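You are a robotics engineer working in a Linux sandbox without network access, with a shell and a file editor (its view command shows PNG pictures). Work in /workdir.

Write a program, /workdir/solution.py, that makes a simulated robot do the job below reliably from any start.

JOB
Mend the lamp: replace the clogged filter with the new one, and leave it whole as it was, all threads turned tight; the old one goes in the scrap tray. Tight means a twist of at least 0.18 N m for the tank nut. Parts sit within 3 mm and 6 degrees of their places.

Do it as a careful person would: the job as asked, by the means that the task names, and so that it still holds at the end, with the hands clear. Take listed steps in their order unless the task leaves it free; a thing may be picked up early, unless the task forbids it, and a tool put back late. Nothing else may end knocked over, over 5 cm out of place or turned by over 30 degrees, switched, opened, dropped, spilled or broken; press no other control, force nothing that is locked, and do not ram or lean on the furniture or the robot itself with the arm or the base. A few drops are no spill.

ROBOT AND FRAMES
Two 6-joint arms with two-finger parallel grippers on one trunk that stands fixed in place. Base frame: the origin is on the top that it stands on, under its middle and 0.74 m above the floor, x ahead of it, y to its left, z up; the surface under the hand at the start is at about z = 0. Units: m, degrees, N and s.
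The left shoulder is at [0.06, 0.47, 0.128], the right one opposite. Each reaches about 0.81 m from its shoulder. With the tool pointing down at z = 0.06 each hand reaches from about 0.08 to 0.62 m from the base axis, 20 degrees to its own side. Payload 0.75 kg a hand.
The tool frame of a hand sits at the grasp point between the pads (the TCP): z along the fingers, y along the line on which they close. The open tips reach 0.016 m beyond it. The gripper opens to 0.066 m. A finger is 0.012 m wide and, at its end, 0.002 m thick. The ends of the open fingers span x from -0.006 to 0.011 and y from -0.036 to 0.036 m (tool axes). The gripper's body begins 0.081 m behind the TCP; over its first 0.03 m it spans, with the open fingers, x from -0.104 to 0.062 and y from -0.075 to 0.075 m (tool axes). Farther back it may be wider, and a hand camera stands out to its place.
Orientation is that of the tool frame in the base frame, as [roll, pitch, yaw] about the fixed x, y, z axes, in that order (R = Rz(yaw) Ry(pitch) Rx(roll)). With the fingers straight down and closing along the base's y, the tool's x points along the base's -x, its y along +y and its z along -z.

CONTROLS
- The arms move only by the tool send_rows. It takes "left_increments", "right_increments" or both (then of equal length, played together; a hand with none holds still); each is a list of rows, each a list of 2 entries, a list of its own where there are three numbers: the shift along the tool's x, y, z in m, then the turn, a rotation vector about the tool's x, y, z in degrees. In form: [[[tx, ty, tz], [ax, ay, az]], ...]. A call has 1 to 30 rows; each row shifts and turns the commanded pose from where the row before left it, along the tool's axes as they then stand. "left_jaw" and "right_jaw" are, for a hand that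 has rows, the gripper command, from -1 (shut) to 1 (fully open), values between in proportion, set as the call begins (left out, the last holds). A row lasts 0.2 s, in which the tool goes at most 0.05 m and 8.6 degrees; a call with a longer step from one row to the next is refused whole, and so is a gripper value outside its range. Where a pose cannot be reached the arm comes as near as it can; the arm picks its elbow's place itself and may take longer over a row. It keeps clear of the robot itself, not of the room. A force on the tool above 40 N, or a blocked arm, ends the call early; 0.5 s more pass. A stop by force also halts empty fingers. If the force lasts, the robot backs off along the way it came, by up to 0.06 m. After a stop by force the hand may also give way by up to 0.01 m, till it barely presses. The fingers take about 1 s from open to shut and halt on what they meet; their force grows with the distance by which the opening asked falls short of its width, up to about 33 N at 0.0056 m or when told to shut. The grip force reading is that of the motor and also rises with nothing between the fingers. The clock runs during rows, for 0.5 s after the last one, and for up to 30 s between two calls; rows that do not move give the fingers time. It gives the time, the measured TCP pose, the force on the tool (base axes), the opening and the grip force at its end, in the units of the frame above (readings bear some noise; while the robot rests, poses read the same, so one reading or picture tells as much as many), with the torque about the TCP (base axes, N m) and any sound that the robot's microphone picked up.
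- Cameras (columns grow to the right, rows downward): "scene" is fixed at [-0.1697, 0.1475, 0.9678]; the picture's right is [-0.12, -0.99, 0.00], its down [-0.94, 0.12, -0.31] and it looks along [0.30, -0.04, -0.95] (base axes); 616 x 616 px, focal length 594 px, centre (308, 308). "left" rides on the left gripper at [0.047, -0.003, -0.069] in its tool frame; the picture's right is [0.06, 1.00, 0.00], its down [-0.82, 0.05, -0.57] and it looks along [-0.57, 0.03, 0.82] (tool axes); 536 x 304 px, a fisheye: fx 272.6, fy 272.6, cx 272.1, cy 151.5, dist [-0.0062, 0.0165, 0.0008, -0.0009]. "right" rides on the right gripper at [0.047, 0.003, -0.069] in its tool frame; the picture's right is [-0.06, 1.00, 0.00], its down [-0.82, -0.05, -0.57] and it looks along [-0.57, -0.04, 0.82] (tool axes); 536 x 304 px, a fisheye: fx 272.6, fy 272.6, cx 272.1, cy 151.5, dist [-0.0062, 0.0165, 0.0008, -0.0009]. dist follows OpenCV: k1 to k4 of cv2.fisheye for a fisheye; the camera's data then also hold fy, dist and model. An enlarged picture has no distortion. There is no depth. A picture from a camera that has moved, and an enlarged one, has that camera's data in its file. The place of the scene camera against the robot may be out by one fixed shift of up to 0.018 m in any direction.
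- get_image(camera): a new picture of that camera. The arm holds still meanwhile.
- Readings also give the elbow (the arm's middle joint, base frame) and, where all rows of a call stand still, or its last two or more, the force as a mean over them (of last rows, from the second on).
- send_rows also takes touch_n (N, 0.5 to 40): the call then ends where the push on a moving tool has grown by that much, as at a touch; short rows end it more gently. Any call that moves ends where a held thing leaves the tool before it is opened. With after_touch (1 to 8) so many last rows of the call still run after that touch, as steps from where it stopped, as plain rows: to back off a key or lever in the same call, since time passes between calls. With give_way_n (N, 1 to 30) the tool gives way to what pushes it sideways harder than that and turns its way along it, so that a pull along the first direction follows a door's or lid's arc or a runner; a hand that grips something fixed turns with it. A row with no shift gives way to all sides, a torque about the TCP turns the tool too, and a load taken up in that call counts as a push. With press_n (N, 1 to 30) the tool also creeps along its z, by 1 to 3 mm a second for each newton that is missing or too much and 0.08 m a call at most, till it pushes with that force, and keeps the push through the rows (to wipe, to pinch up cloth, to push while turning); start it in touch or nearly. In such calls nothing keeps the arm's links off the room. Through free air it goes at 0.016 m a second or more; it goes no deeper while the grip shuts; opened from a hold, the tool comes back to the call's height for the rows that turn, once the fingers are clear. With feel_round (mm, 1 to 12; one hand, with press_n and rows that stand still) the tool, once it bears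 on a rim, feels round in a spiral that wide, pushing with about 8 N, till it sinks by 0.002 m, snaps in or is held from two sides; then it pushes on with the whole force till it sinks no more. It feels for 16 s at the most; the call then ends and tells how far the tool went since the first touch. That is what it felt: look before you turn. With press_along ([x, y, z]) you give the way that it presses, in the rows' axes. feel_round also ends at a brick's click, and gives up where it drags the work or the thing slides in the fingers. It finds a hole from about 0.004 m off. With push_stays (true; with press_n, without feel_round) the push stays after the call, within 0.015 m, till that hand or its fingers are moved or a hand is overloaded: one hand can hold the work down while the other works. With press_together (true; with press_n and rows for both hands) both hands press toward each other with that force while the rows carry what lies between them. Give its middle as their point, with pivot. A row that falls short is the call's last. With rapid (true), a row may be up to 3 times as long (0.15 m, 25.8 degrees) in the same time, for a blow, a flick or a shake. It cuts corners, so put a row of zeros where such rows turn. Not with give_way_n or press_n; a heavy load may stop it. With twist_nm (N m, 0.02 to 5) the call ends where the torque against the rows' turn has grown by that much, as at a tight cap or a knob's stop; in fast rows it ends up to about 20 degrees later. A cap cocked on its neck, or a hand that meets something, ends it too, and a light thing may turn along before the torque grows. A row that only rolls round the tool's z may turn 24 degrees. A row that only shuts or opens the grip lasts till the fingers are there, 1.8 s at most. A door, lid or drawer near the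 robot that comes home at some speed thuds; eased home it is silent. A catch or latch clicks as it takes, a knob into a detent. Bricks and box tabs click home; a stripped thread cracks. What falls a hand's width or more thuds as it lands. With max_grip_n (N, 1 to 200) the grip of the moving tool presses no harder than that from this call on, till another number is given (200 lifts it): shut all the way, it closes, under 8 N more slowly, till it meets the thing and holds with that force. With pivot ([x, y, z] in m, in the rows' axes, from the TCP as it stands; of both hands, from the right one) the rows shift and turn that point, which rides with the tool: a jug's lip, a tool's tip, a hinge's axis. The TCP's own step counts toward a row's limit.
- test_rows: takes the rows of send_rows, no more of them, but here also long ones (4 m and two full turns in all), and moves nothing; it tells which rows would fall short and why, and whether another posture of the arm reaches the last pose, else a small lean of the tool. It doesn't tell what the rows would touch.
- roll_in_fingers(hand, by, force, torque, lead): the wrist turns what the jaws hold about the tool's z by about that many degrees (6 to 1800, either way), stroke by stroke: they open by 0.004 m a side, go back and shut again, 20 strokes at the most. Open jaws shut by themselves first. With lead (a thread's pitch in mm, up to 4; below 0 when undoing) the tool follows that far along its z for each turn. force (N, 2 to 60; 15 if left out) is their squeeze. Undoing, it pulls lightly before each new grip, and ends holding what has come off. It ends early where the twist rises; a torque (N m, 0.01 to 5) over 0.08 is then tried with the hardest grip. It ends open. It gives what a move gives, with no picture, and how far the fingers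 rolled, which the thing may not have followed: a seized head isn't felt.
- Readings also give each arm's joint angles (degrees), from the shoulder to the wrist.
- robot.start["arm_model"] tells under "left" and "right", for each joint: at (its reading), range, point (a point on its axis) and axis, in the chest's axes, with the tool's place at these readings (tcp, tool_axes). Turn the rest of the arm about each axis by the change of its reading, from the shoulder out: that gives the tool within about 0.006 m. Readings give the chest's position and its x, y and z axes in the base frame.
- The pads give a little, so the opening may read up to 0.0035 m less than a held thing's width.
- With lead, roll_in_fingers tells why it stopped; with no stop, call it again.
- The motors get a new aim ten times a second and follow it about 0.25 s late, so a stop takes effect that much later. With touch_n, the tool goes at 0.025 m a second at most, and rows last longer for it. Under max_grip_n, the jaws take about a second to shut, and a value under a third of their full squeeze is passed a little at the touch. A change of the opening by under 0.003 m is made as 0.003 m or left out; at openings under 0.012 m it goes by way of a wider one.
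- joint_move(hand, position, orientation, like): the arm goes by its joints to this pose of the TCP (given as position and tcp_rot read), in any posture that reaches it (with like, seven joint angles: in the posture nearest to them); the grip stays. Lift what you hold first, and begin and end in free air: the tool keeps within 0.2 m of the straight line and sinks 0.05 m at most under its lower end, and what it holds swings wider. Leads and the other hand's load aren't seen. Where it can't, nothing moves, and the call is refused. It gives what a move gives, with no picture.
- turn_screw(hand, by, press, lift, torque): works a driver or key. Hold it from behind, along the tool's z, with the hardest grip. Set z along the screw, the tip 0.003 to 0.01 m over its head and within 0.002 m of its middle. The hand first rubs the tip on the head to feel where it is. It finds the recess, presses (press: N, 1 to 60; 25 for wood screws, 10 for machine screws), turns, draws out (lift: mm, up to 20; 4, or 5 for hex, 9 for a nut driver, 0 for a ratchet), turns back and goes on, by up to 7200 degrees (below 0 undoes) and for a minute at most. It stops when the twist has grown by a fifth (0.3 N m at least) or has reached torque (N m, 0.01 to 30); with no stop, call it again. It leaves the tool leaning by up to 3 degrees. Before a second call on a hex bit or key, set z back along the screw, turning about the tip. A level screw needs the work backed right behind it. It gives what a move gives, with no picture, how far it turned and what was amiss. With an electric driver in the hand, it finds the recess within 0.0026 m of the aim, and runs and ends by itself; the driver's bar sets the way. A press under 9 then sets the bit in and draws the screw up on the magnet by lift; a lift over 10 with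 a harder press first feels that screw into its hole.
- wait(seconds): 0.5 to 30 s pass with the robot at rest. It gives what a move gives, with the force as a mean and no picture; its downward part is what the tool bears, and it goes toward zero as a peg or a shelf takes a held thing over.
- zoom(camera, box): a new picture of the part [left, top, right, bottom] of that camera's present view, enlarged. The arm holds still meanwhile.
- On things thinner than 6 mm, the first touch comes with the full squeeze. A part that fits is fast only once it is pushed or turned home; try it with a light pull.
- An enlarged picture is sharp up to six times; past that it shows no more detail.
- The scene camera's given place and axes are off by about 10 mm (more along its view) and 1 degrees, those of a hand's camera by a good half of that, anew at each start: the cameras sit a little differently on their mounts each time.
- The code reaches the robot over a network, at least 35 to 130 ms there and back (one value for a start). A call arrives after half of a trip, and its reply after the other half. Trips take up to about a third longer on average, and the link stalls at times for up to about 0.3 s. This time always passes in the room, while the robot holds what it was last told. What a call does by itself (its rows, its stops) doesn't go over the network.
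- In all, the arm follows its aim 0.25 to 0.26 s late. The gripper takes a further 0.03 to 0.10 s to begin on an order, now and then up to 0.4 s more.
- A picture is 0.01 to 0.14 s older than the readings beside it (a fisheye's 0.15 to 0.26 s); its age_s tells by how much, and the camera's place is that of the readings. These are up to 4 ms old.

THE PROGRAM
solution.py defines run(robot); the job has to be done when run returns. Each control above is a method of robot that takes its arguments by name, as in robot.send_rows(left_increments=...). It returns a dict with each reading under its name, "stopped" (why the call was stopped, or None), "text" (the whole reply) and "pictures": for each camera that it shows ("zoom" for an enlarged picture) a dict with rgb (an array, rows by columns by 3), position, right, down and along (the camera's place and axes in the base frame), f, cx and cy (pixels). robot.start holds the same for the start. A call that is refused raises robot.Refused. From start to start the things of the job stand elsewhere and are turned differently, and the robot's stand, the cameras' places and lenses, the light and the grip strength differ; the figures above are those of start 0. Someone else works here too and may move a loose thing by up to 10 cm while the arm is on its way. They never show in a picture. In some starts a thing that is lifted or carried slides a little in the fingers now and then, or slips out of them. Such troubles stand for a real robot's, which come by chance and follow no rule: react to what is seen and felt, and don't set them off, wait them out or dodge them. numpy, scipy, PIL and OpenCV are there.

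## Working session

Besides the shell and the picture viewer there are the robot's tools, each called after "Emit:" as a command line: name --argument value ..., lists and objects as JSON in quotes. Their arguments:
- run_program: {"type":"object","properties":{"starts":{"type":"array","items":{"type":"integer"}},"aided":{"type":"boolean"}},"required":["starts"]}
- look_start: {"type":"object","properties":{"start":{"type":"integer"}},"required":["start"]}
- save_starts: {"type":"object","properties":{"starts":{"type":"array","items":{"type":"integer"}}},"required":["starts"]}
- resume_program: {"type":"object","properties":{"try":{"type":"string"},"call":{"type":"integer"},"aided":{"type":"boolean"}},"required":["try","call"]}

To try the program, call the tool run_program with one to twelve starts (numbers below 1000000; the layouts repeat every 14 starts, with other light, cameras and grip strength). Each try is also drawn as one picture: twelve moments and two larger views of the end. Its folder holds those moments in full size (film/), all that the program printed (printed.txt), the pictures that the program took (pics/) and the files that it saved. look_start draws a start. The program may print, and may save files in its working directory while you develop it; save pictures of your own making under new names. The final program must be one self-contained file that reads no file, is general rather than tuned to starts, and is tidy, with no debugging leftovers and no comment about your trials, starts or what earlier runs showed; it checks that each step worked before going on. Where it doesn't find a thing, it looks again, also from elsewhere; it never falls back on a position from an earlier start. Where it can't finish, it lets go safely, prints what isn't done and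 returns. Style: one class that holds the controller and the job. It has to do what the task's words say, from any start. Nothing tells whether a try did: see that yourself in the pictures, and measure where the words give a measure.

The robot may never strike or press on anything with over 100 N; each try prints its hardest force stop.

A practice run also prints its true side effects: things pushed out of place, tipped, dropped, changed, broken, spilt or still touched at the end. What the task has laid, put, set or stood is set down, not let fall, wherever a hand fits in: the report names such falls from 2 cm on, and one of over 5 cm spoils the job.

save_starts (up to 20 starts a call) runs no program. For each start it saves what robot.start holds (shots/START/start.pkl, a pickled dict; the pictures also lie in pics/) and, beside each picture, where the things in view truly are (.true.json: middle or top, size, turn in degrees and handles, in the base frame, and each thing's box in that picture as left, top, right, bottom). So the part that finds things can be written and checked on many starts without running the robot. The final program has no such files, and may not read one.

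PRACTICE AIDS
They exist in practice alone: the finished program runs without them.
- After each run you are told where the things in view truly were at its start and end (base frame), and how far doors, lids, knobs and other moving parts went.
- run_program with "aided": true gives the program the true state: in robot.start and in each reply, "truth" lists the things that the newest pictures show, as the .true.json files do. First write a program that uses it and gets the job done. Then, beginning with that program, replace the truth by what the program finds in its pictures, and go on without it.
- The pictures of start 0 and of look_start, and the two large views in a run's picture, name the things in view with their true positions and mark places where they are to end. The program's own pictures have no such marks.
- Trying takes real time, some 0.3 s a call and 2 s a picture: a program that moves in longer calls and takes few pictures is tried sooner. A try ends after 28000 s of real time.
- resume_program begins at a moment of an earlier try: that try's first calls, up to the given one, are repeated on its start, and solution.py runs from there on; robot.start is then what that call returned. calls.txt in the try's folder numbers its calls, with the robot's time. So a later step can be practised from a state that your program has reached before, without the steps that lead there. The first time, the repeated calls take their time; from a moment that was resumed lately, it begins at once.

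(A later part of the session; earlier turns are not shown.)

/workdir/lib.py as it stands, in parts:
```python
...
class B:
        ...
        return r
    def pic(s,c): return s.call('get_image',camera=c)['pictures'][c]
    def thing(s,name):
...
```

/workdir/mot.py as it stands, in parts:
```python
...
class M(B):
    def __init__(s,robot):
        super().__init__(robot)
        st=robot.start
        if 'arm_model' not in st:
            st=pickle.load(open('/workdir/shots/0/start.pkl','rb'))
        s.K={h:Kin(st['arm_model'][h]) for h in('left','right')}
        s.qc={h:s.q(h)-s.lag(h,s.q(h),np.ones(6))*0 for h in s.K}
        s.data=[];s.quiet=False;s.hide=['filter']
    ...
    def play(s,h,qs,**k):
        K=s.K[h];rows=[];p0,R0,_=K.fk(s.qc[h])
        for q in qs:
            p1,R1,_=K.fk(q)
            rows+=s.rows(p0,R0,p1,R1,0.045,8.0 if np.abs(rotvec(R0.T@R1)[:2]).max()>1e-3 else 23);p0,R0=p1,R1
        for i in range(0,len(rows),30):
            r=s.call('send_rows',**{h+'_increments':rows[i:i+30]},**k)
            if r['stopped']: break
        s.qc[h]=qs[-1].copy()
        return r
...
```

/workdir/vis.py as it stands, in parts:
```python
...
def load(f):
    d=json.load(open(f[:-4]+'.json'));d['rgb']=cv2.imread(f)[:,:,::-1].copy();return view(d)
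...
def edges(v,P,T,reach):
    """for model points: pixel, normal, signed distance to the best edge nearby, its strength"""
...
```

View /workdir/m1.png

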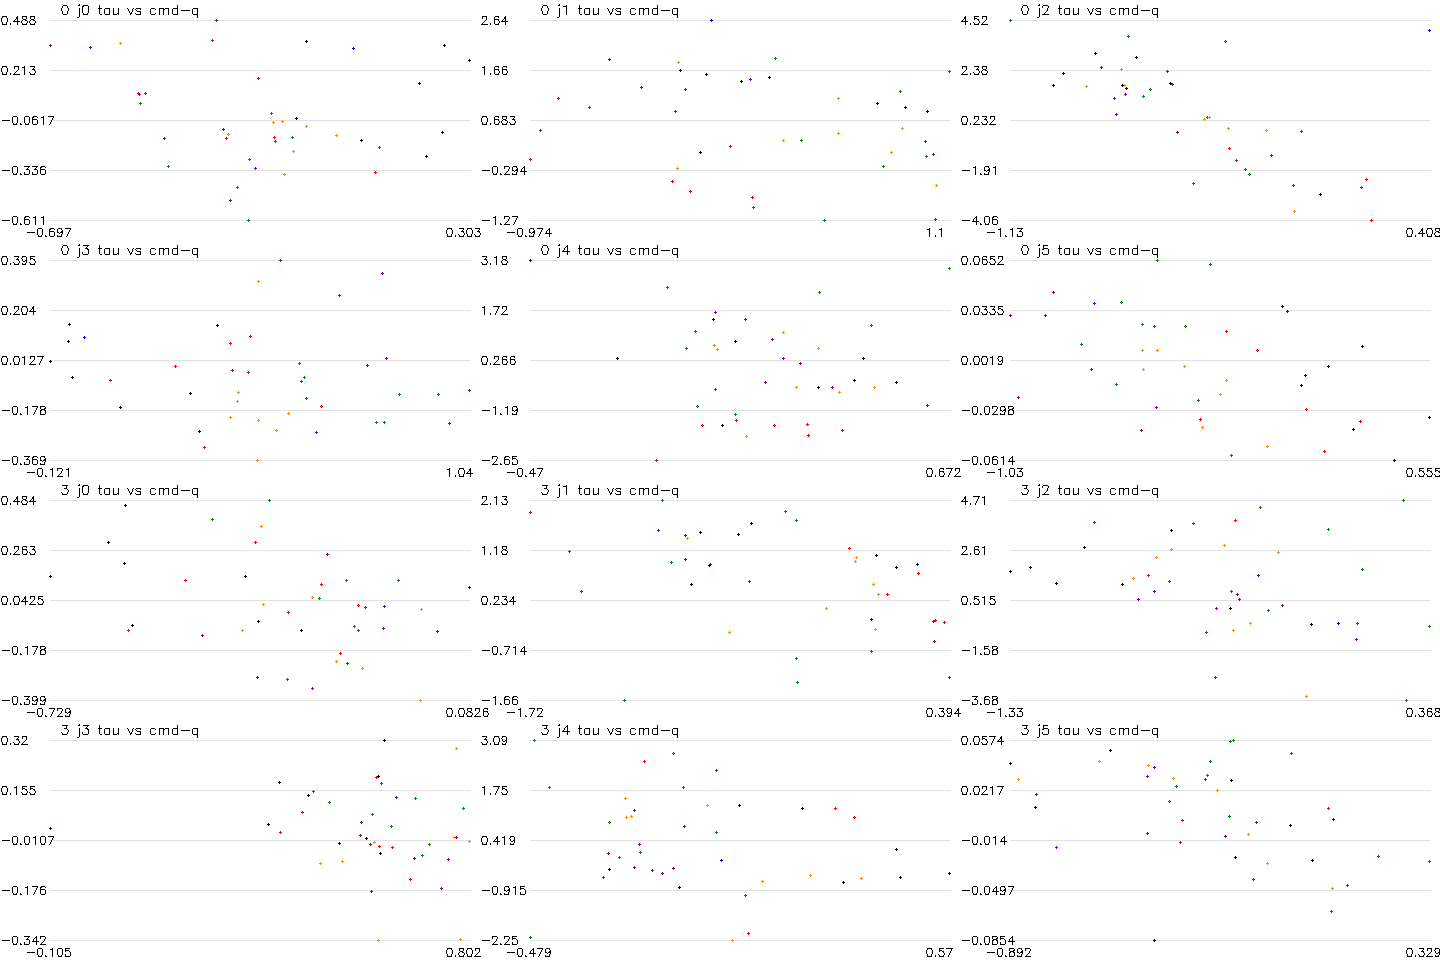

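```bash
cd /workdir; ls shots/1 shots/1/pics; python3 - <<'E'
import pickle,json,glob,numpy as np
np.set_printoptions(precision=3,suppress=True,linewidth=190)
for s in range(14):
    st=pickle.load(open(f'shots/{s}/start.pkl','rb'));T={}
    for f in glob.glob(f'shots/{s}/**/*.true.json',recursive=True):
        d=json.load(open(f));d=d['things'] if isinstance(d,dict) else d
        for t in d:
            if 'centre' in t: T[t['name']+('R' if 'board' in t['name'] and t['centre'][1]<0 else '')]=t
    g=lambda n:(np.array(T[n]['centre'][:2]),round(T[n]['yaw'])) if n in T else None
    L=g('tank nut') or g('carbide pot');lf=g('carbide lamp leaflet')
    def rel(p):
        if lf is None: return None
        a=np.radians(lf[1]);d=np.array(p[:2])-lf[0];return np.array([d@[np.cos(a),np.sin(a)],d@[-np.sin(a),np.cos(a)]])
    print(s,'lamp',L and L[0],'leaf',lf and lf[0],lf and lf[1],'lamp rel',L and rel(L[0]),'R',np.array(st['right_position']),rel(st['right_position']),'L',np.array(st['left_position']),'tilt',T.get('filter',{}).get('tilt'))
E
```

```text
shots/1:
pics
start.pkl

shots/1/pics:
000_left.json
000_left.png
000_left.true.json
000_right.json
000_right.png
000_right.true.json
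000_scene.json
000_scene.png
000_scene.true.json
0 lamp [ 0.166 -0.025] leaf [ 0.424 -0.16 ] -83 lamp rel [-0.165 -0.24 ] R [ 0.347 -0.071  0.26 ] [-0.098 -0.065] L [0.308 0.175 0.3  ] tilt 0
1 lamp [ 0.172 -0.031] leaf [ 0.394 -0.153] -79 lamp rel [-0.162 -0.195] R [ 0.335 -0.116  0.261] [-0.048 -0.051] L [0.297 0.194 0.261] tilt 32
2 lamp [0.171 0.02 ] leaf [ 0.429 -0.184] -92 lamp rel [-0.195 -0.265] R [ 0.289 -0.025  0.26 ] [-0.154 -0.145] L [0.328 0.261 0.262] tilt 0
3 lamp [0.136 0.006] leaf None None lamp rel None R [ 0.3   -0.47   0.326] None L [0.28  0.312 0.346] tilt 0
4 lamp [0.169 0.006] leaf [ 0.369 -0.144] -93 lamp rel [-0.139 -0.208] R [ 0.286 -0.047  0.259] [-0.092 -0.088] L [0.318 0.273 0.293] tilt 26
5 lamp [ 0.156 -0.057] leaf [ 0.328 -0.187] -88 lamp rel [-0.136 -0.167] R [ 0.336 -0.113  0.26 ] [-0.074  0.01 ] L [0.314 0.166 0.261] tilt 0
6 lamp [ 0.199 -0.015] leaf [ 0.404 -0.136] -97 lamp rel [-0.095 -0.218] R [ 0.35  -0.06   0.264] [-0.068 -0.063] L [0.343 0.241 0.261] tilt 0
7 lamp [ 0.189 -0.047] leaf [ 0.437 -0.142] -85 lamp rel [-0.116 -0.239] R [ 0.34  -0.101  0.259] [-0.049 -0.093] L [0.268 0.111 0.304] tilt 0
8 lamp [0.199 0.018] leaf [ 0.433 -0.138] -83 lamp rel [-0.183 -0.213] R [ 0.287 -0.045  0.26 ] [-0.11  -0.133] L [0.277 0.222 0.329] tilt 0
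9 lamp [ 0.133 -0.013] leaf [ 0.418 -0.173] -86 lamp rel [-0.179 -0.273] R [ 0.344 -0.086  0.26 ] [-0.092 -0.068] L [0.306 0.179 0.261] tilt 0
10 lamp [0.175 0.055] leaf [ 0.389 -0.145] -81 lamp rel [-0.231 -0.18 ] R [ 0.3   -0.47   0.326] [ 0.307 -0.139] L [0.237 0.345 0.374] tilt 0
11 lamp [ 0.115 -0.058] leaf [ 0.488 -0.143] -83 lamp rel [-0.13 -0.36] R [ 0.319 -0.155  0.26 ] [-0.009 -0.169] L [0.323 0.147 0.261] tilt 0
12 lamp [ 0.189 -0.022] leaf [ 0.431 -0.157] -96 lamp rel [-0.109 -0.255] R [ 0.342 -0.093  0.259] [-0.054 -0.095] L [0.318 0.156 0.261] tilt 0
13 lamp [0.103 0.067] leaf [ 0.408 -0.151] -85 lamp rel [-0.244 -0.285] R [ 0.3   -0.47   0.325] [ 0.308 -0.135] L [0.319 0.406 0.296] tilt 0
```

```bash
cd /workdir; mkdir -p src; cat > src/a_head.py <<'E'
"""Mend the carbide lamp: take it apart, swap its filter and put it together again.

Every part is a solid of revolution whose outline is fitted to enlarged pictures.  The arms are
soft, so each fine move is steered by what the hand cameras see: the working hand's own camera
gives the part's place between the fingers, and the other hand watches the rod from the side.
"""
from types import SimpleNamespace

import cv2
import numpy as np
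from scipy.spatial.transform import Rotation

UP = np.array([0.0, 0.0, 1.0])
SIDE = {"left": 1, "right": -1}
OTHER = {"left": "right", "right": "left"}
JOINTS = [0, 1, 3, 4, 5, 6]
FULL_OPENING = 0.066


def profile(*corners):
    """Rows of radius, height and whether that rim shows as an edge; given in mm."""
    return np.array([(c[0] / 1000, c[1] / 1000, len(c) == 2) for c in corners], float)


POT = profile((41, 0), (41, 2.8), (35, 7), (35, 16, 0), (35.8, 17.4), (35, 18.9), (35, 30, 0),
              (35.8, 31.5), (35, 33), (35, 40), (32.5, 40), (32.5, 46.5), (31, 48), (4, 48),
              (4, 126.8, 0), (2.8, 128))
TANK = profile((36, 0), (36, 8), (35.5, 9), (35.5, 33), (36.1, 34), (35.5, 35), (35.5, 50),
               (32.9, 55), (15, 60), (15, 77), (14, 78), (4.5, 78))
NUT = profile((13.2, 0), (14, 0.8), (14, 13.2), (13.2, 14), (4.5, 14))
CUP = profile((22.5, 0), (22.5, 15), (21.5, 16.6), (4.5, 16.6))
FILTER = profile((17.8, 0), (19, 1.1), (19, 20.9), (17.8, 22), (5.7, 22))
ROD_TOP = POT[-1, 1]

# The silhouette of a finger in the tool frame, from its inner face outward: the outer edge,
# the end and the inner edge.
FINGER = np.array([(13.2, 12.4, -8.8), (8.05, 1.47, 16.2), (8.05, 0.12, 16.2), (-1.67, 0.0, 16.0),
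                   (-14.8, 3.8, -19.0)]) / 1000
TIP = 0.016


E
cat > src/b_geom.py <<'E'
# ---------------------------------------------------------------------------------- geometry

def unit(v):
    return v / (np.linalg.norm(v, axis=-1, keepdims=True) + 1e-15)


def rot(vector):
    return Rotation.from_rotvec(vector).as_matrix()


def rotvec(matrix):
    return Rotation.from_matrix(matrix).as_rotvec()


def swing(a, b):
    """The shortest rotation that takes direction a to direction b."""
    normal = np.cross(a, b)
    return rot(unit(normal) * np.arctan2(np.linalg.norm(normal), a @ b))


def angle(a, b):
    return np.degrees(np.arctan2(np.linalg.norm(np.cross(a, b)), a @ b))


def wrap(degrees):
    return (degrees + 180) % 360 - 180


def pointing_down(yaw, pitch=0.0):
    """Tool axes with the fingers down and x heading to yaw; pitch swings them away from x."""
    x = np.array([np.cos(np.radians(yaw)), np.sin(np.radians(yaw)), 0.0])
    return np.column_stack([x, np.cross(-UP, x), -UP]) @ rot([0, -np.radians(pitch), 0])


def solid(shape, base, axis=UP, score=0.0, cov=None):
    """A solid of revolution that stands on the point base."""
    return SimpleNamespace(shape=shape, base=np.array(base, float), axis=np.array(axis, float),
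                           score=score, cov=cov)


def along(body, height):
    return body.base + body.axis * height


def arm_chain(model, chest):
    """The six moving joints of an arm, from the robot's own model."""
    return SimpleNamespace(
        rest=np.radians(np.array(model["at"])[JOINTS]),
        points=np.array(model["point"])[JOINTS] + chest,
        axes=unit(np.array(model["axis"], float)[JOINTS]),
        limits=np.radians(np.array(model["range"])[JOINTS]),
        tcp=np.array(model["tcp"]) + chest,
        tool=Rotation.from_matrix(np.array(model["tool_axes"]).T).as_matrix())


def forward(chain, q):
    """Tool position, tool axes and Jacobian at joint angles q."""
    turn, shift, axes, points = np.eye(3), np.zeros(3), [], []
    for point, axis, step in zip(chain.points, chain.axes, rot(chain.axes * (q - chain.rest)[:, None])):
        axes.append(turn @ axis)
        points.append(turn @ point + shift)
        shift = shift + turn @ (point - step @ point)
        turn = turn @ step
    tcp, axes = turn @ chain.tcp + shift, np.array(axes)
    return tcp, turn @ chain.tool, np.vstack([np.cross(axes, tcp - np.array(points)).T, axes.T])


def inverse(chain, position, axes, q):
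    """Joint angles near q that give this tool pose, or None where there are none."""
    for _ in range(40):
        at, turn, jacobian = forward(chain, q)
        error = np.r_[position - at, rotvec(axes @ turn.T)]
        if np.abs(error).max() < 1e-6:
            return q
        step = np.linalg.solve(jacobian.T @ jacobian + 1e-6 * np.eye(6), jacobian.T @ error)
        q = q + step * min(1, 0.3 / np.abs(step).max())
    return None


def joint_lag(chain, q, direction):
    """How far each joint rests from its command after moving in the given direction."""
    tcp, axes, _ = forward(chain, q)
    extra = np.linalg.norm((tcp - 0.2 * axes[:, 2] - chain.points[1])[:2]) - 0.26
    rising = [-0.15, -0.25 + 1.75 * extra, -0.15, -0.15, -0.15, -0.2]
    falling = [0.15, 1.6 + 4.5 * extra, 0.4, 0.15, 0.25, 0.2]
    return np.radians(np.where(direction > 0, rising, falling))


def rows_between(start, goal):
    """Rows for send_rows that lead from one pose to another."""
    (p0, axes), (p1, end) = start, goal
    turn = rotvec(axes.T @ end)
    count = int(max(np.linalg.norm(p1 - p0) / 0.045, np.degrees(np.linalg.norm(turn)) / 8)) + 1
    rows = []
    for _ in range(count):
        rows.append([(axes.T @ (p1 - p0) / count).tolist(), np.degrees(turn / count).tolist()])
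        axes = axes @ rot(turn / count)
    return rows


E
cat > src/c_vis.py <<'E'
# ------------------------------------------------------------------------------------ vision

def make_view(picture):
    """A picture with its camera; the square root of the levels evens out the grain."""
    rgb = np.asarray(picture["rgb"])
    axes = np.array([picture["right"], picture["down"], picture["along"]], float)
    return SimpleNamespace(
        rgb=rgb, image=np.sqrt(rgb.astype(np.float32) + 6), eye=np.array(picture["position"], float),
        axes=Rotation.from_matrix(axes).as_matrix(), focal=picture["f"],
        centre=np.array([picture["cx"], picture["cy"]]) - 0.5,
        dist=picture["dist"] if picture.get("model") == "fisheye" else None,
        free=np.ones(rgb.shape[:2], np.uint8), responses={})


def project(view, points):
    local = (points - view.eye) @ view.axes.T
    if view.dist is None:
        return view.centre + view.focal * local[..., :2] / np.maximum(local[..., 2:], 1e-4)
    radius = np.hypot(local[..., 0], local[..., 1]) + 1e-12
    theta = np.arctan2(radius, local[..., 2])
    bent = theta * np.polyval(np.r_[view.dist[::-1], 1], np.minimum(theta, 1.5) ** 2)
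    return view.centre + view.focal * (bent / radius)[..., None] * local[..., :2]


def sample(image, pixels):
    """The image's values at pixels of any array shape; zero outside."""
    flat = np.clip(pixels.reshape(-1, 2), -99, 9999).astype(np.float32)
    grid = np.concatenate([flat, np.zeros((-len(flat) % 1024, 2), np.float32)]).reshape(-1, 1024, 2)
    values = cv2.remap(image, grid, None, cv2.INTER_LINEAR)
    return values.reshape(grid.size // 2, -1)[:len(flat)].reshape(pixels.shape[:-1] + (-1,))


def in_sight(view, points):
    return sample(view.free, project(view, points))[..., 0] > 0


def normals(view, points, tangents):
    """Pixels of points on curves, and the curves' normals in the picture."""
    pixels = project(view, points)
    ahead = unit(project(view, points + 1e-4 * tangents) - pixels)
    return pixels, np.c_[-ahead[:, 1], ahead[:, 0]]


def hides(body, eye, points):
    """Which of the points the body hides from the eye."""
    frame = swing(UP, body.axis)
    steps = np.r_[0.0006, 0.001, np.arange(0.0015, 0.012, 0.001), np.arange(0.012, 0.16, 0.003)]
    ray = (points[:, None] + unit(eye - points)[:, None] * steps[:, None] - body.base) @ frame
    heights = body.shape[:, 1] + np.arange(len(body.shape)) * 1e-8
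    wall = np.interp(ray[..., 2], heights, body.shape[:, 0], 0, 0)
    return (np.hypot(ray[..., 0], ray[..., 1]) < wall - 2e-5).any(1)


def outline(body, eye, spacing, others=()):
    """Points and tangents of the body's rims and silhouette as seen from the eye."""
    frame = swing(UP, body.axis)
    local = (eye - body.base) @ frame
    points, tangents = [], []
    for radius, height, shows in body.shape:
        if shows:
            count = int(np.clip(2 * np.pi * radius / spacing, 12, 160))
            phi = (np.arange(count) + 0.5) * 2 * np.pi / count
            points.append(np.c_[radius * np.cos(phi), radius * np.sin(phi), np.full(count, height)])
            tangents.append(np.c_[-np.sin(phi), np.cos(phi), np.zeros(count)])
    distance, bearing = np.hypot(local[0], local[1]) + 1e-9, np.arctan2(local[1], local[0])
    for (r0, z0, _), (r1, z1, _) in zip(body.shape, body.shape[1:]):
        cosine = (r0 + (r1 - r0) / max(z1 - z0, 1e-9) * (local[2] - z0)) / distance
        if z1 - z0 < 0.002 or abs(cosine) >= 1:
            continue
        seen = (z1 - z0) * np.sqrt(1 - cosine ** 2) * distance / np.linalg.norm(local - z0 * UP)
        count = int(max(2, 1.5 * seen / spacing))
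        for phi in (bearing + np.arccos(cosine), bearing - np.arccos(cosine)):
            out = np.array([np.cos(phi), np.sin(phi), 0])
            low, high = r0 * out + z0 * UP, r1 * out + z1 * UP
            points.append(low + ((np.arange(count) + 0.5) / count)[:, None] * (high - low))
            tangents.append(np.tile(unit(high - low), (count, 1)))
    points, tangents = np.vstack(points) @ frame.T + body.base, np.vstack(tangents) @ frame.T
    for cover in (body, *others):
        keep = ~hides(cover, eye, points)
        points, tangents = points[keep], tangents[keep]
    return points, tangents


def peak(values, index):
    """The offset from index of a parabola's top through each row's neighbouring values."""
    rows = np.arange(len(values))
    left, top, right = (values[rows, index + k] for k in (-1, 0, 1))
    return np.clip(0.5 * (left - right) / np.minimum(left - 2 * top + right, -1e-9), -0.5, 0.5)


def find_edges(view, pixels, across, reach):
    """The distance from each pixel to the best edge within reach, and how clear that edge is."""
    steps = np.arange(-reach - 4, reach + 5)
    sideways = np.c_[across[:, 1], -across[:, 0]][:, None, None] * np.arange(-2, 3)[:, None]
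    scan = np.clip(pixels[:, None, None] + across[:, None, None] * steps[:, None, None] + sideways,
                   0, np.array(view.free.shape[::-1]) - 1)
    level = sample(view.image, scan).mean(2)
    slope = np.linalg.norm(2 * (level[:, 3:-1] - level[:, 1:-3]) + level[:, 4:] - level[:, :-4], axis=2) / 8
    inner, steps = slope[:, 1:-1], steps[3:-3]
    crest = (inner >= slope[:, :-2]) & (inner >= slope[:, 2:])
    best = np.argmax(crest * np.sqrt(inner) * np.exp(-0.5 * (steps / (0.6 * reach)) ** 2), 1)
    strength = inner[np.arange(len(best)), best] / max(np.percentile(slope, 30), 1e-3)
    return steps[best] + peak(slope, best + 1), np.clip((strength - 2.5) / 3, 0, 1)


def fit(view, guess, spread, others=(), reaches=(14, 9, 6, 4, 3, 2, 2)):
    """Move the solid onto the picture's edges.  spread: how far the guess may be off sideways,
    in height (m) and in tilt (degrees).  The score is the share of the outline that was met."""
    prior = 1 / np.array([spread[0], spread[0], spread[1], *np.radians([spread[2]] * 2)]) ** 2
    body = solid(guess.shape, guess.base, guess.axis)
    for reach in reaches:
        spacing = 6 * np.linalg.norm(view.eye - along(body, body.shape[:, 1].mean())) / view.focal
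        points, tangents = outline(body, view.eye, spacing, others)
        keep = in_sight(view, points) if len(points) else []
        if np.sum(keep) < 25:
            return solid(guess.shape, guess.base, guess.axis, 0.0, np.diag(1 / prior))
        points, tilts = points[keep], swing(UP, body.axis)[:, :2]
        pixels, across = normals(view, points, tangents[keep])
        offset, clarity = find_edges(view, pixels, across, reach)
        shifts = np.stack([((project(view, points + 1e-5 * e) - pixels) * across).sum(1) / 1e-5
                           for e in np.eye(3)], 1)
        jacobian = np.c_[shifts, np.cross(points - body.base, shifts) @ tilts]
        pull = prior * np.r_[guess.base - body.base, np.cross(body.axis, guess.axis) @ tilts]
        step = np.zeros(5)
        for scale in (reach, reach / 2, reach / 3, reach / 3):
            weight = clarity / (1 + ((offset - jacobian @ step) / scale) ** 2) ** 2 / 4
            information = jacobian.T @ (jacobian * weight[:, None]) + np.diag(prior)
            step = np.linalg.solve(information, jacobian.T @ (weight * offset) + pull)
        score = np.mean(clarity * np.exp(-0.5 * (offset - jacobian @ step) ** 2))
        body = solid(guess.shape, body.base + step[:3], rot(tilts @ step[3:]) @ body.axis,
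                     float(score), np.linalg.inv(information))
    return body


def edge_directions(view, blur):
    """Each pixel's edge direction as a doubled angle, of length near one on a clear edge."""
    if blur not in view.responses:
        smooth = cv2.GaussianBlur(view.image, (0, 0), blur)
        gx, gy = cv2.Sobel(smooth, -1, 1, 0) / 8, cv2.Sobel(smooth, -1, 0, 1) / 8
        xx, yy, xy = (gx * gx).sum(2), (gy * gy).sum(2), (gx * gy).sum(2)
        weight = view.free / (xx + yy + (0.35 / blur) ** 2)
        view.responses[blur] = np.dstack([(xx - yy) * weight, 2 * xy * weight]).astype(np.float32)
    return view.responses[blur]


def match(view, points, tangents, shifts, blur):
    """How well curves agree with the picture's edges under each of the shifts."""
    if not len(points):
        return np.zeros(len(shifts))
    pick = np.linspace(0, len(points) - 1, min(120, len(points))).astype(int)
    _, n = normals(view, points[pick], tangents[pick])
    doubled = np.c_[n[:, 0] ** 2 - n[:, 1] ** 2, 2 * n[:, 0] * n[:, 1]]
    seen = sample(edge_directions(view, blur), project(view, points[pick] + shifts[:, None]))
    return (seen * doubled).sum(2).mean(1)


def locate(view, guess, spread, others=()):
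    """Search around the guess, then fit from the best few places."""
    middle = along(guess, guess.shape[:, 1].mean())
    pixel = np.linalg.norm(middle - view.eye) / view.focal
    span = 2 * spread[0]
    step = max(span / 16, 2 * pixel)
    grid = np.arange(-np.ceil(span / step), np.ceil(span / step) + 1) * step
    depths = np.arange(-2, 3) * spread[1] * 0.8 if spread[1] > 0.003 else [0]
    shifts = np.array([(x, y, z) for z in depths for x in grid for y in grid])
    shifts = shifts @ swing(UP, unit(view.eye - middle)).T
    agreement = match(view, *outline(guess, view.eye, 0.002, others), shifts,
                      round(max(1.0, 0.5 * step / pixel), 1))
    fits = []
    for _ in range(3):
        shift = shifts[np.argmax(agreement)]
        fits.append(fit(view, solid(guess.shape, guess.base + shift, guess.axis), spread, others))
        agreement[np.linalg.norm(shifts - shift, axis=1) < 2.5 * step] = -1
    return max(fits, key=lambda body: body.score)


def finger_corners(opening, side):
    return (FINGER + [0, opening / 2, 0]) * [1, side, 1]


def finger_edges(opening):
    """Points and tangents on the silhouettes of both fingers, in the tool frame."""
    points, tangents = [], []
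    for side in (1, -1):
        corners = finger_corners(opening, side)
        for start, end, count in zip(corners, corners[1:], (14, 2, 6, 14)):
            points.append(np.linspace(start, end, count + 2)[1:-1])
            tangents.append(np.tile(unit(end - start) * side, (count, 1)))
    return np.vstack(points), np.vstack(tangents)


def mask_fingers(view, opening, position, axes):
    """Mark what the camera's own fingers cover, and the picture's border, as not free."""
    for side in (1, -1):
        c = finger_corners(opening, side)
        ring = [c[1] + 2.6 * (c[0] - c[1]), c[1], c[2], c[3], c[3] + 2.4 * (c[4] - c[3]),
                np.array([-0.02, side * (opening / 2 + 0.09), -0.068])]
        edge = np.vstack([np.linspace(a, b, 12) for a, b in zip(ring, ring[1:] + ring[:1])])
        pixels = np.clip(project(view, position + edge @ axes.T), -20000, 20000)
        cv2.fillPoly(view.free, [np.round(pixels).astype(np.int32)], 0)
    margin = 2 * int(2 + view.focal / 300) + 1
    view.free = cv2.erode(view.free, np.ones((margin, margin), np.uint8), borderValue=0)


def fit_mount(views, openings):
    """Correct the views' common camera pose, given in the tool frame, so that the fingers'
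    silhouettes meet their model.  Returns the share of the silhouettes that was met."""
    models = [finger_edges(opening) for opening in openings]
    shades = [np.minimum(view.image.mean(2), 8) for view in views]
    grid = np.arange(-0.022, 0.0221, 0.001)
    shifts = np.array([(x, y, z) for x in grid for y in grid for z in grid[1::3]])
    agreement = 0
    for view, shade, (points, tangents) in zip(views, shades, models):
        smooth = cv2.GaussianBlur(shade, (0, 0), 3)
        slope = np.dstack([cv2.Sobel(smooth, -1, 1, 0), cv2.Sobel(smooth, -1, 0, 1)])
        seen = sample(slope, project(view, points[::2] - shifts[:, None]))
        agreement = agreement + (seen * normals(view, points[::2], tangents[::2])[1]).sum((1, 2))
    eye, axes = views[0].eye + shifts[np.argmax(agreement)], views[0].axes
    prior, turned = 1 / np.r_[[0.01] * 3, np.radians([0.5] * 3)] ** 2, np.zeros(3)
    for reach in (12, 8, 5, 3, 3):
        rows, offsets, clear = [], [], []
        for view, shade, (points, tangents) in zip(views, shades, models):
            view.eye, view.axes = eye, axes
            pixels, across = normals(view, points, tangents)
            steps = np.arange(-reach - 2, reach + 3)
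            level = sample(shade, pixels[:, None] + across[:, None] * steps[:, None])[..., 0]
            rise = level[:, 2:] - level[:, :-2]
            best = np.argmax(rise[:, 1:-1], 1) + 1
            inside = level.min(1) > 0
            moves = np.stack([((project(view, points - 1e-5 * e) - pixels) * across).sum(1) / 1e-5
                              for e in np.eye(3)], 1)
            rows.append(np.c_[moves, np.cross(points - eye, moves)][inside])
            offsets.append((steps[best + 1] + peak(rise, best))[inside])
            clear.append((rise[:, 1:-1].max(1) > 0.8)[inside])
        jacobian, offset, clear = np.vstack(rows), np.concatenate(offsets), np.concatenate(clear)
        step = np.zeros(6)
        for scale in (reach, reach / 2, reach / 4):
            weight = clear / (1 + ((offset - jacobian @ step) / scale) ** 2) ** 2
            step = np.linalg.solve(jacobian.T @ (jacobian * weight[:, None]) + np.diag(prior),
                                   jacobian.T @ (weight * offset) - prior * np.r_[0, 0, 0, turned])
        eye, axes, turned = eye + step[:3], axes @ rot(step[3:]).T, turned + step[3:]
    for view in views:
        view.eye, view.axes = eye, axes
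    return np.mean(clear & (np.abs(offset - jacobian @ step) < 1.5))


E
cat > src/d_ctl.py <<'E'
# ----------------------------------------------------------------------------------- the job

class LampMender:
    """The controller of both arms and the job that they do."""

    def __init__(self, robot):
        self.robot = robot
        self.state = dict(robot.start)
        chest = np.array(self.state["chest position"])
        self.chain = {hand: arm_chain(self.state["arm_model"][hand], chest) for hand in SIDE}
        self.command = {hand: self.joints(hand) for hand in SIDE}
        self.settled = True
        self.lens, self.mount = {}, {}
        for hand in SIDE:
            view = self.lens[hand] = make_view(self.state["pictures"][hand])
            position, axes = self.pose(hand)
            self.mount[hand] = (view.eye - position) @ axes, view.axes @ axes

    # ---- readings and motion

    def call(self, control, **arguments):
        reply = getattr(self.robot, control)(**arguments)
        self.state.update(reply)
        return reply

    def pose(self, hand):
        angles = self.state[f"{hand}_tcp_rot"]
        return (np.array(self.state[f"{hand}_position"]),
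                Rotation.from_euler("xyz", angles, degrees=True).as_matrix())

    def opening(self, hand):
        return self.state[f"{hand}_grip_width"]

    def joints(self, hand):
        """The joint angles that agree with the tool pose as it is read."""
        read = np.radians(np.array(self.state[f"{hand}_joint angles"])[JOINTS])
        exact = inverse(self.chain[hand], *self.pose(hand), read)
        return read if exact is None else exact

    def send(self, hand, rows, **options):
        """Play rows; returns why they were stopped, or None."""
        self.settled = False
        for first in range(0, len(rows), 30):
            reply = self.call("send_rows", **{f"{hand}_increments": rows[first:first + 30]}, **options)
            if reply["stopped"]:
                return reply["stopped"]
        return None

    def play(self, hand, commands, **options):
        """Lead the commanded pose through these joint angles."""
        poses = [forward(self.chain[hand], q)[:2] for q in [self.command[hand], *commands]]
        self.command[hand] = commands[-1].copy()
        return self.send(hand, [row for a, b in zip(poses, poses[1:]) for row in rows_between(a, b)], **options)

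    def path(self, hand, position, axes, stride=0.025):
        """Joint angles along the straight way to a pose, or None where it is out of reach."""
        chain, (start, start_axes) = self.chain[hand], self.pose(hand)
        turn = rotvec(start_axes.T @ axes)
        count = int(max(np.linalg.norm(position - start) / stride, np.degrees(np.linalg.norm(turn)) / 7)) + 1
        path = [self.joints(hand)]
        for share in np.arange(1, count + 1) / count:
            q = inverse(chain, start + (position - start) * share, start_axes @ rot(turn * share), path[-1])
            if q is None or (q < chain.limits[:, 0]).any() or (q > chain.limits[:, 1]).any():
                return None
            path.append(q)
        return path

    def follow(self, hand, path, **options):
        """Move along joint angles, with each command set ahead by the joint's friction."""
        chain, aim, commands = self.chain[hand], self.command[hand].copy(), []
        reached, direction = path[0], np.zeros(6)
        for q in path[1:]:
            moves = np.abs(q - reached) > np.radians([0.04, 0.12, 0.06, 0.03, 0.03, 0.15])
            lag = joint_lag(chain, q, q - reached)
            if len(path) > 2 and moves[1] and abs(reached[1] - lag[1] - aim[1]) > np.radians(0.7):
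                commands.append(np.r_[aim[0], reached[1] - lag[1], aim[2:]])
            direction = np.where(moves, np.sign(q - reached), direction)
            aim, reached = np.where(moves, q - lag, aim), np.where(moves, q, reached)
            commands.append(aim)
        stopped = self.play(hand, commands, **options)
        now = self.joints(hand)
        held = np.clip(aim, now - joint_lag(chain, now, -np.ones(6)), now - joint_lag(chain, now, np.ones(6)))
        slid = (np.abs(now - path[0]) > np.radians(0.5)) & (direction != 0)
        estimate = np.where(slid, now - joint_lag(chain, now, direction), held)
        self.command[hand] = aim + (1.0 if stopped else 0.75) * (estimate - aim)
        return stopped

    def glide(self, hand, position, axes=None, stride=0.025, **options):
        path = self.path(hand, np.array(position, float), self.pose(hand)[1] if axes is None else axes, stride)
        if path is None:
            raise RuntimeError(f"the {hand} hand cannot reach {np.round(position, 2)}")
        return self.follow(hand, path, **options)

    def trim(self, hand, point, target):
        """Bring a point of the tool sideways onto a target by the wrist, the finest of the joints."""
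        position, axes = self.pose(hand)
        q = self.joints(hand)
        jacobian = forward(self.chain[hand], q)[2]
        lever = jacobian[:3, 3:5] + np.cross(jacobian[3:, 3:5].T, axes @ point).T
        step = np.linalg.solve(lever[:2], (target - position - axes @ point)[:2])
        self.follow(hand, [q, q + np.r_[0, 0, 0, step, 0]])

    def goto(self, hand, position, axes=None, tolerance=0.004, stride=0.025):
        """Go to a pose and close in on it until it is met within the tolerance."""
        position = np.array(position, float)
        axes = self.pose(hand)[1] if axes is None else axes
        for attempt in range(6):
            at, turn = self.pose(hand)
            sideways, height = np.linalg.norm((position - at)[:2]), abs(position[2] - at[2])
            near = height < max(tolerance, 0.0012) and np.linalg.norm(rotvec(turn.T @ axes)) < 0.015
            if near and sideways < tolerance:
                return
            if near and sideways < 0.002:
                self.trim(hand, np.zeros(3), position)
            elif self.glide(hand, position, axes, stride):
                raise RuntimeError(f"the {hand} arm was stopped: {self.state['stopped']}")

    def roll(self, hand, degrees, step=20, **options):
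        """Turn the tool about its own axis."""
        count = int(abs(degrees) / step) + 1
        chain, before = self.chain[hand], self.joints(hand)[5]
        stopped = self.send(hand, [[[0, 0, 0], [0, 0, degrees / count]]] * count, **options)
        now = self.joints(hand)
        self.command[hand][5] = now[5] - joint_lag(chain, now, np.full(6, now[5] - before))[5]
        return stopped

    def set_jaw(self, hand, opening, force=200):
        jaw = float(np.clip(2 * opening / FULL_OPENING - 1, -1, 1))
        self.send(hand, [[[0, 0, 0], [0, 0, 0]]], **{f"{hand}_jaw": jaw}, max_grip_n=force)

    # ---- looking

    def snap(self, camera, box=None):
        """A picture, or the enlarged box, taken once the arms are at rest."""
        if not self.settled:
            self.call("wait", seconds=0.5)
            self.settled = True
        if box is None:
            view = make_view(self.call("get_image", camera=camera)["pictures"][camera])
        else:
            view = make_view(self.call("zoom", camera=camera, box=box)["pictures"]["zoom"])
        if camera in SIDE:
            self.put_on_hand(view, camera)
            mask_fingers(view, self.opening(camera), *self.pose(camera))
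        return view

    def put_on_hand(self, view, hand):
        (position, axes), (eye, turn) = self.pose(hand), self.mount[hand]
        view.eye, view.axes = position + axes @ eye, turn @ axes.T

    def look_at(self, hand, point, radius):
        """An enlarged picture of what lies within the radius of a point."""
        lens = self.lens[hand]
        self.put_on_hand(lens, hand)
        size = np.array(lens.free.shape[::-1])
        half = lens.focal * np.arcsin(min(radius / np.linalg.norm(point - lens.eye), 0.9))
        half = int(np.clip(half, 40, size[1] / 2))
        u, v = np.clip(project(lens, point), half, size - half).astype(int).tolist()
        return self.snap(hand, [u - half, v - half, u + half, v + half])

    def calibrate(self, hand):
        """Find where the hand's camera really sits from the look of its own fingers."""
        views, openings = [], []
        width, height = self.lens[hand].free.shape[::-1]
        for opening in (0.02, 0.045, FULL_OPENING):
            self.set_jaw(hand, opening)
            views.append(self.snap(hand, [width // 2 - 130, 10, width // 2 + 130, 270]))
            views[-1].eye, views[-1].axes = self.mount[hand]
            openings.append(self.opening(hand))
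        met = fit_mount(views, openings)
        if met > 0.7:
            self.mount[hand] = views[0].eye, views[0].axes
        return met

E
cat > src/e_job.py <<'E'

def run(robot):
    LampMender(robot).mend()
E
cat > build.sh <<'E'
cd /workdir; cat src/a_head.py src/b_geom.py src/c_vis.py src/d_ctl.py src/e*.py > mend.py
E
sh build.sh
cat > dev.py <<'E'
import sys,pickle,time,copy
sys.path.insert(0,'/workdir')
from mend import *
import mend
np.set_printoptions(precision=1,suppress=True,linewidth=190)
def mm(x): return np.round(np.asarray(x)*1000,1)
def draw(v,bodies,others=True):
    im=(255*(v.rgb/255.)**.7).astype(np.uint8).copy()
    im[v.free==0]//=2;im[v.free==0,2]+=40
    for k,b in enumerate(bodies):
        P,_=outline(b,v.eye,7*np.linalg.norm(v.eye-b.base)/v.focal,[o for o in bodies if o is not b])
        if len(P):
          for u in project(v,P):
            if np.abs(u).max()<5000: cv2.circle(im,(int(round(u[0]*8)),int(round(u[1]*8))),6,[(0,255,0),(0,255,255),(255,0,255)][k%3],-1,cv2.LINE_AA,3)
        cv2.putText(im,'%.2f'%b.score,(5+60*k,im.shape[0]-8),0,.6,(0,255,0),2)
    return im
def slim(v):
    v=copy.copy(v);v.image=None;v.responses={};return v
def fat(v):
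    v.image=np.sqrt(v.rgb.astype(np.float32)+6);return v
class Dev(LampMender):
    def __init__(s,robot):
        s.n=0;super().__init__(robot)
    def call(s,c,**k):
        s.n+=1;return super().call(c,**k)
    def thing(s,name):
        for t in s.state.get('truth',[]):
            if t['name']==name and 'centre' in t: return t
E
cat > solution.py <<'E'
import sys
sys.path.insert(0,'/workdir')
from dev import *
def run(robot):
    b=Dev(robot);out={}
    for h,sg in SIDE.items():
        p,R=b.pose(h)
        if p[2]<.31: b.glide(h,[p[0],p[1],.31]) if b.path(h,np.array([p[0],p[1],.31]),R) else print('no rise',h)
        b.glide(h,[.16,sg*.24,.29],pointing_down(180))
        b.goto(h,[.12,sg*.22,.24],pointing_down(180))
        m0=b.mount[h][0]
        print(h,'met',round(b.calibrate(h),2),mm(b.mount[h][0]-m0))
    for h,sg in SIDE.items():
        for k,(p,yaw,pitch) in enumerate([([.12,.22,.24],180,0),([.05,.22,.24],180,-25),([.2,.22,.24],180,20),([.12,.25,.24],90*sg,10)]):
            b.goto(h,np.array(p)*[1,sg,1],pointing_down(yaw,pitch),.01)
            out[h,k]=slim(b.snap(h))
        b.goto(h,[.12,sg*.3,.24],pointing_down(180),.01)
    out['scene',0]=slim(b.snap('scene'));out['truth']=b.state['truth']
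    pickle.dump(out,open('survey.pkl','wb'))
    h='right';rng=np.random.default_rng(0);E=[]
    for i in range(8):
        p=np.array([.15,-.05,.19])+rng.normal(size=3)*[.006,.006,.008];n=b.n
        b.goto(h,p,pointing_down(180),.0004);E.append(np.r_[mm(b.pose(h)[0]-p),b.n-n])
    print(np.array(E[1:]).T)
E
python3 -c "
import pickle;s=pickle.load(open('/workdir/shots/0/start.pkl','rb'));print([k for k in s]);print(s['arm_model']['right']['range'])"
```

```text
['stopped', 'text', 't', 'left_position', 'left_tcp_rot', 'left_force', 'left_torque', 'left_grip_width', 'left_grasp_force', 'left_joint angles', 'left_elbow', 'right_position', 'right_tcp_rot', 'right_force', 'right_torque', 'right_grip_width', 'right_grasp_force', 'right_joint angles', 'right_elbow', 'chest position', 'chest axes', 'pictures', 'arm_model']
[[-175.0, 175.0], [-104.0, 70.0], [0.0, 0.0], [2.0, 178.0], [-175.0, 175.0], [-105.0, 126.0], [-175.0, 175.0]]
```

Emit:
run_program --starts '[0,5]' --aided true

```text
start 0: the program ran to its end; ended at 81 s after 81 calls; force stops 0; side effects: none; picture: runs/016_start0/film.png
truly, at the start (base frame, m): carbide pot middle [0.166, -0.025, 0.064], turned -160.0 degrees; filter middle [0.009, 0.206, 0.021], turned -47.0 degrees; water tank middle [0.164, -0.02, 0.079], turned -160.0 degrees; tank nut middle [0.166, -0.025, 0.125], turned -160.0 degrees; scrap tray top [0.317, 0.166, 0.004], turned -103.0 degrees; carbide lamp leaflet middle [0.424, -0.16, 0.133], turned -83.0 degrees; scrap tray middle [0.317, 0.166, 0.011], turned -103.0 degrees; carbide lamp parts board middle [0.134, -0.235, 0.005], turned -99.0 degrees; carbide lamp parts board middle [0.076, 0.23, 0.005], turned -83.0 degrees
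truly, at the end (base frame, m): carbide pot middle [0.166, -0.025, 0.064], turned -160.0 degrees; filter middle [0.009, 0.206, 0.021], turned -47.0 degrees; water tank middle [0.164, -0.02, 0.079], turned -160.0 degrees; tank nut middle [0.166, -0.025, 0.125], turned -160.0 degrees; scrap tray top [0.317, 0.166, 0.004], turned -103.0 degrees; carbide lamp parts board middle [0.076, 0.23, 0.005], turned -83.0 degrees; carbide lamp parts board middle [0.134, -0.235, 0.005], turned -99.0 degrees; carbide lamp leaflet middle [0.424, -0.16, 0.133], turned -83.0 degrees; scrap tray middle [0.317, 0.166, 0.011], turned -103.0 degrees
left met 0.99 [-9.7  1.3  6.3]
no rise right
right met 1.0 [2.1 3.9 4.4]
[[-0.3  0.5  0.3 -0.   0.3  0.  -0.2]
 [-0.2 -0.8 -0.6  0.  -0.   0.1 -0.2]
 [ 0.   0.6  0.3 -1.  -0.8  0.1  1.2]
 [ 1.   6.   6.   4.   6.   2.   4. ]]

start 5: the program ran to its end; ended at 96 s after 96 calls; force stops 0; side effects: none; picture: runs/016_start5/film.png
truly, at the start (base frame, m): carbide pot middle [0.156, -0.057, 0.064], turned -87.0 degrees; filter middle [0.013, 0.145, 0.021], turned 134.0 degrees; water tank middle [0.151, -0.057, 0.079], turned -87.0 degrees; tank nut middle [0.156, -0.057, 0.125], turned -87.0 degrees; scrap tray top [0.246, 0.193, 0.004], turned -89.0 degrees; carbide lamp leaflet middle [0.328, -0.187, 0.133], turned -88.0 degrees; scrap tray middle [0.246, 0.193, 0.011], turned -89.0 degrees; carbide lamp parts board middle [0.017, 0.2, 0.005], turned -86.0 degrees; carbide lamp parts board middle [0.06, -0.242, 0.005], turned -86.0 degrees
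truly, at the end (base frame, m): carbide pot middle [0.156, -0.057, 0.064], turned -87.0 degrees; filter middle [0.013, 0.145, 0.021], turned 134.0 degrees; water tank middle [0.151, -0.057, 0.079], turned -87.0 degrees; tank nut middle [0.156, -0.057, 0.125], turned -87.0 degrees; scrap tray top [0.246, 0.193, 0.004], turned -89.0 degrees; carbide lamp leaflet middle [0.328, -0.187, 0.133], turned -88.0 degrees; carbide lamp parts board middle [0.017, 0.2, 0.005], turned -86.0 degrees; carbide lamp parts board middle [0.06, -0.242, 0.005], turned -86.0 degrees; scrap tray middle [0.246, 0.193, 0.011], turned -89.0 degrees
left met 0.99 [-0.6  2.5  8.1]
right met 0.97 [ 4.8  2.  -7.6]
[[ 0.5 -0.7 -0.9 -0.2 -0.   0.3  0.6]
 [-0.7  0.6 -0.7  0.8 -0.4 -0.1  0.6]
 [ 0.5  1.  -1.4  0.8 -1.6 -0.4  0.9]
 [ 6.   6.   6.   6.   6.   4.   6. ]]
```

```bash
cd /workdir; cp solution.py s_survey.py; cat > solution.py <<'E'
import sys
sys.path.insert(0,'/workdir')
from dev import *
np.set_printoptions(precision=2)
def run(robot):
    b=Dev(robot);h='right'
    b.glide(h,[.16,-.24,.29],pointing_down(180))
    b.goto(h,[.15,-.05,.19],pointing_down(180))
    def t(tag,rows,n,**k):
        E=[]
        for i in range(n):
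            p,R=b.pose(h);q=b.joints(h);b.send(h,rows,**k);p1,R1=b.pose(h)
            E.append(np.r_[mm(p1-p),np.degrees(b.joints(h)-q)])
        E=np.array(E);print(tag,'mean',E.mean(0),'sd',E.std(0),'sum',E.sum(0)[:3]);return E
    t('zero',[[[0,0,0],[0,0,0]]],8)
    t('tiny',[[[0,0,1e-6],[0,0,0]]],12)
    t('tiny x5',[[[0,0,1e-6],[0,0,0]]]*5,12)
    t('0.1mm y',[[[0,1e-4,0],[0,0,0]]],12)
    E=t('0.5mm y',[[[0,5e-4,0],[0,0,0]]],12);print(E[:,:3].T)
    E=t('-0.5mm x',[[[-5e-4,0,0],[0,0,0]]],16);print(E[:,:3].T)
    t('roll2',[[[0,0,0],[0,0,2]]],12)
    t('roll-20',[[[0,0,0],[0,0,-20]]],4)
    E=[]
    for i in range(12):
        p,R=b.pose(h);b.roll(h,120*(-1)**i);E.append(mm(b.pose(h)[0]-p))
    print(np.array(E).T)
E
```

```text
(no output)
```

Emit:
run_program --starts '[0]'

```text
start 0: the program ran to its end; ended at 106 s after 102 calls; force stops 0; side effects: none; picture: runs/017_start0/film.png
truly, at the start (base frame, m): carbide pot middle [0.166, -0.025, 0.064], turned -160.0 degrees; filter middle [0.009, 0.206, 0.021], turned -47.0 degrees; water tank middle [0.164, -0.02, 0.079], turned -160.0 degrees; tank nut middle [0.166, -0.025, 0.125], turned -160.0 degrees; scrap tray top [0.317, 0.166, 0.004], turned -103.0 degrees; carbide lamp leaflet middle [0.424, -0.16, 0.133], turned -83.0 degrees; scrap tray middle [0.317, 0.166, 0.011], turned -103.0 degrees; carbide lamp parts board middle [0.134, -0.235, 0.005], turned -99.0 degrees; carbide lamp parts board middle [0.076, 0.23, 0.005], turned -83.0 degrees
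truly, at the end (base frame, m): carbide pot middle [0.166, -0.025, 0.064], turned -160.0 degrees; filter middle [0.009, 0.206, 0.021], turned -47.0 degrees; water tank middle [0.164, -0.02, 0.079], turned -160.0 degrees; tank nut middle [0.166, -0.025, 0.125], turned -160.0 degrees; scrap tray top [0.317, 0.166, 0.004], turned -103.0 degrees; carbide lamp parts board middle [0.134, -0.235, 0.005], turned -99.0 degrees; scrap tray middle [0.317, 0.166, 0.011], turned -103.0 degrees; carbide lamp leaflet middle [0.424, -0.16, 0.133], turned -83.0 degrees; carbide lamp parts board middle [0.076, 0.23, 0.005], turned -83.0 degrees
zero mean [ 0.    0.11 -0.04  0.    0.01 -0.01  0.   -0.01  0.  ] sd [0.   0.3  0.1  0.01 0.04 0.03 0.01 0.04 0.  ] sum [ 0.   0.9 -0.3]
tiny mean [ 0.    0.    0.01 -0.   -0.   -0.    0.    0.   -0.  ] sd [0.   0.   0.03 0.   0.   0.   0.   0.01 0.  ] sum [0.  0.  0.1]
tiny x5 mean [ 0.    0.01  0.    0.    0.   -0.    0.    0.    0.  ] sd [0.   0.03 0.   0.   0.01 0.01 0.   0.   0.  ] sum [0.  0.1 0. ]
0.1mm y mean [-0.02  0.26  0.07  0.01  0.03 -0.06 -0.    0.    0.01] sd [0.23 0.45 0.29 0.03 0.05 0.11 0.02 0.01 0.03] sum [-0.2  3.1  0.9]
0.5mm y mean [ 0.03  0.53  0.05  0.01  0.1  -0.15  0.    0.05  0.01] sd [0.26 0.47 0.33 0.04 0.1  0.17 0.01 0.1  0.04] sum [0.3 6.4 0.6]
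[[ 0.   0.1  0.   0.5  0.   0.   0.  -0.7  0.   0.1  0.3  0. ]
 [ 1.   0.6  0.   1.4  0.1  0.   0.7  1.   0.   0.8  0.8  0. ]
 [ 0.  -0.2  0.   0.3 -0.2  0.  -0.2  1.   0.  -0.3  0.2  0. ]]
-0.5mm x mean [ 0.4   0.01 -0.04 -0.05  0.02 -0.02  0.    0.   -0.05] sd [0.41 0.29 0.1  0.05 0.06 0.08 0.   0.02 0.05] sum [ 6.4  0.2 -0.7]
[[ 0.   0.   0.   0.   0.   0.6  1.1  0.   0.7  0.8  0.   0.8  0.   0.8  0.8  0.8]
 [ 0.   0.   0.   0.   0.   0.2 -0.3  0.   1.  -0.2  0.   0.1  0.  -0.2 -0.4  0. ]
 [ 0.   0.  -0.2  0.   0.  -0.2  0.1  0.  -0.2  0.   0.  -0.1  0.   0.1  0.  -0.2]]
roll2 mean [ 0.   -0.01 -0.02  0.    0.02 -0.02 -0.    0.03  1.95] sd [0.   0.03 0.06 0.01 0.04 0.05 0.01 0.06 0.26] sum [ 0.  -0.1 -0.2]
roll-20 mean [  0.03   0.08   0.05  -0.04   0.02  -0.04   0.08   0.03 -19.77] sd [0.15 0.19 0.29 0.02 0.07 0.08 0.02 0.11 0.35] sum [0.1 0.3 0.2]
[[ 0.4  0.   0.2  0.   0.4 -0.3  0.5  0.1 -0.2 -0.4 -0.4  0.4]
 [ 0.2  0.1  0.   0.1  0.5 -0.3  0.1 -0.3  0.2  0.4  0.2  0.5]
 [ 0.  -0.1  0.   0.  -0.1  0.   0.  -0.2  0.   0.2  0.  -0.5]]
```

```bash
cd /workdir; head -n -5 s_survey.py > solution.py; tail -3 solution.py
```

```text
        b.goto(h,[.12,sg*.3,.24],pointing_down(180),.01)
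    out['scene',0]=slim(b.snap('scene'));out['truth']=b.state['truth']
    pickle.dump(out,open('survey.pkl','wb'))
```

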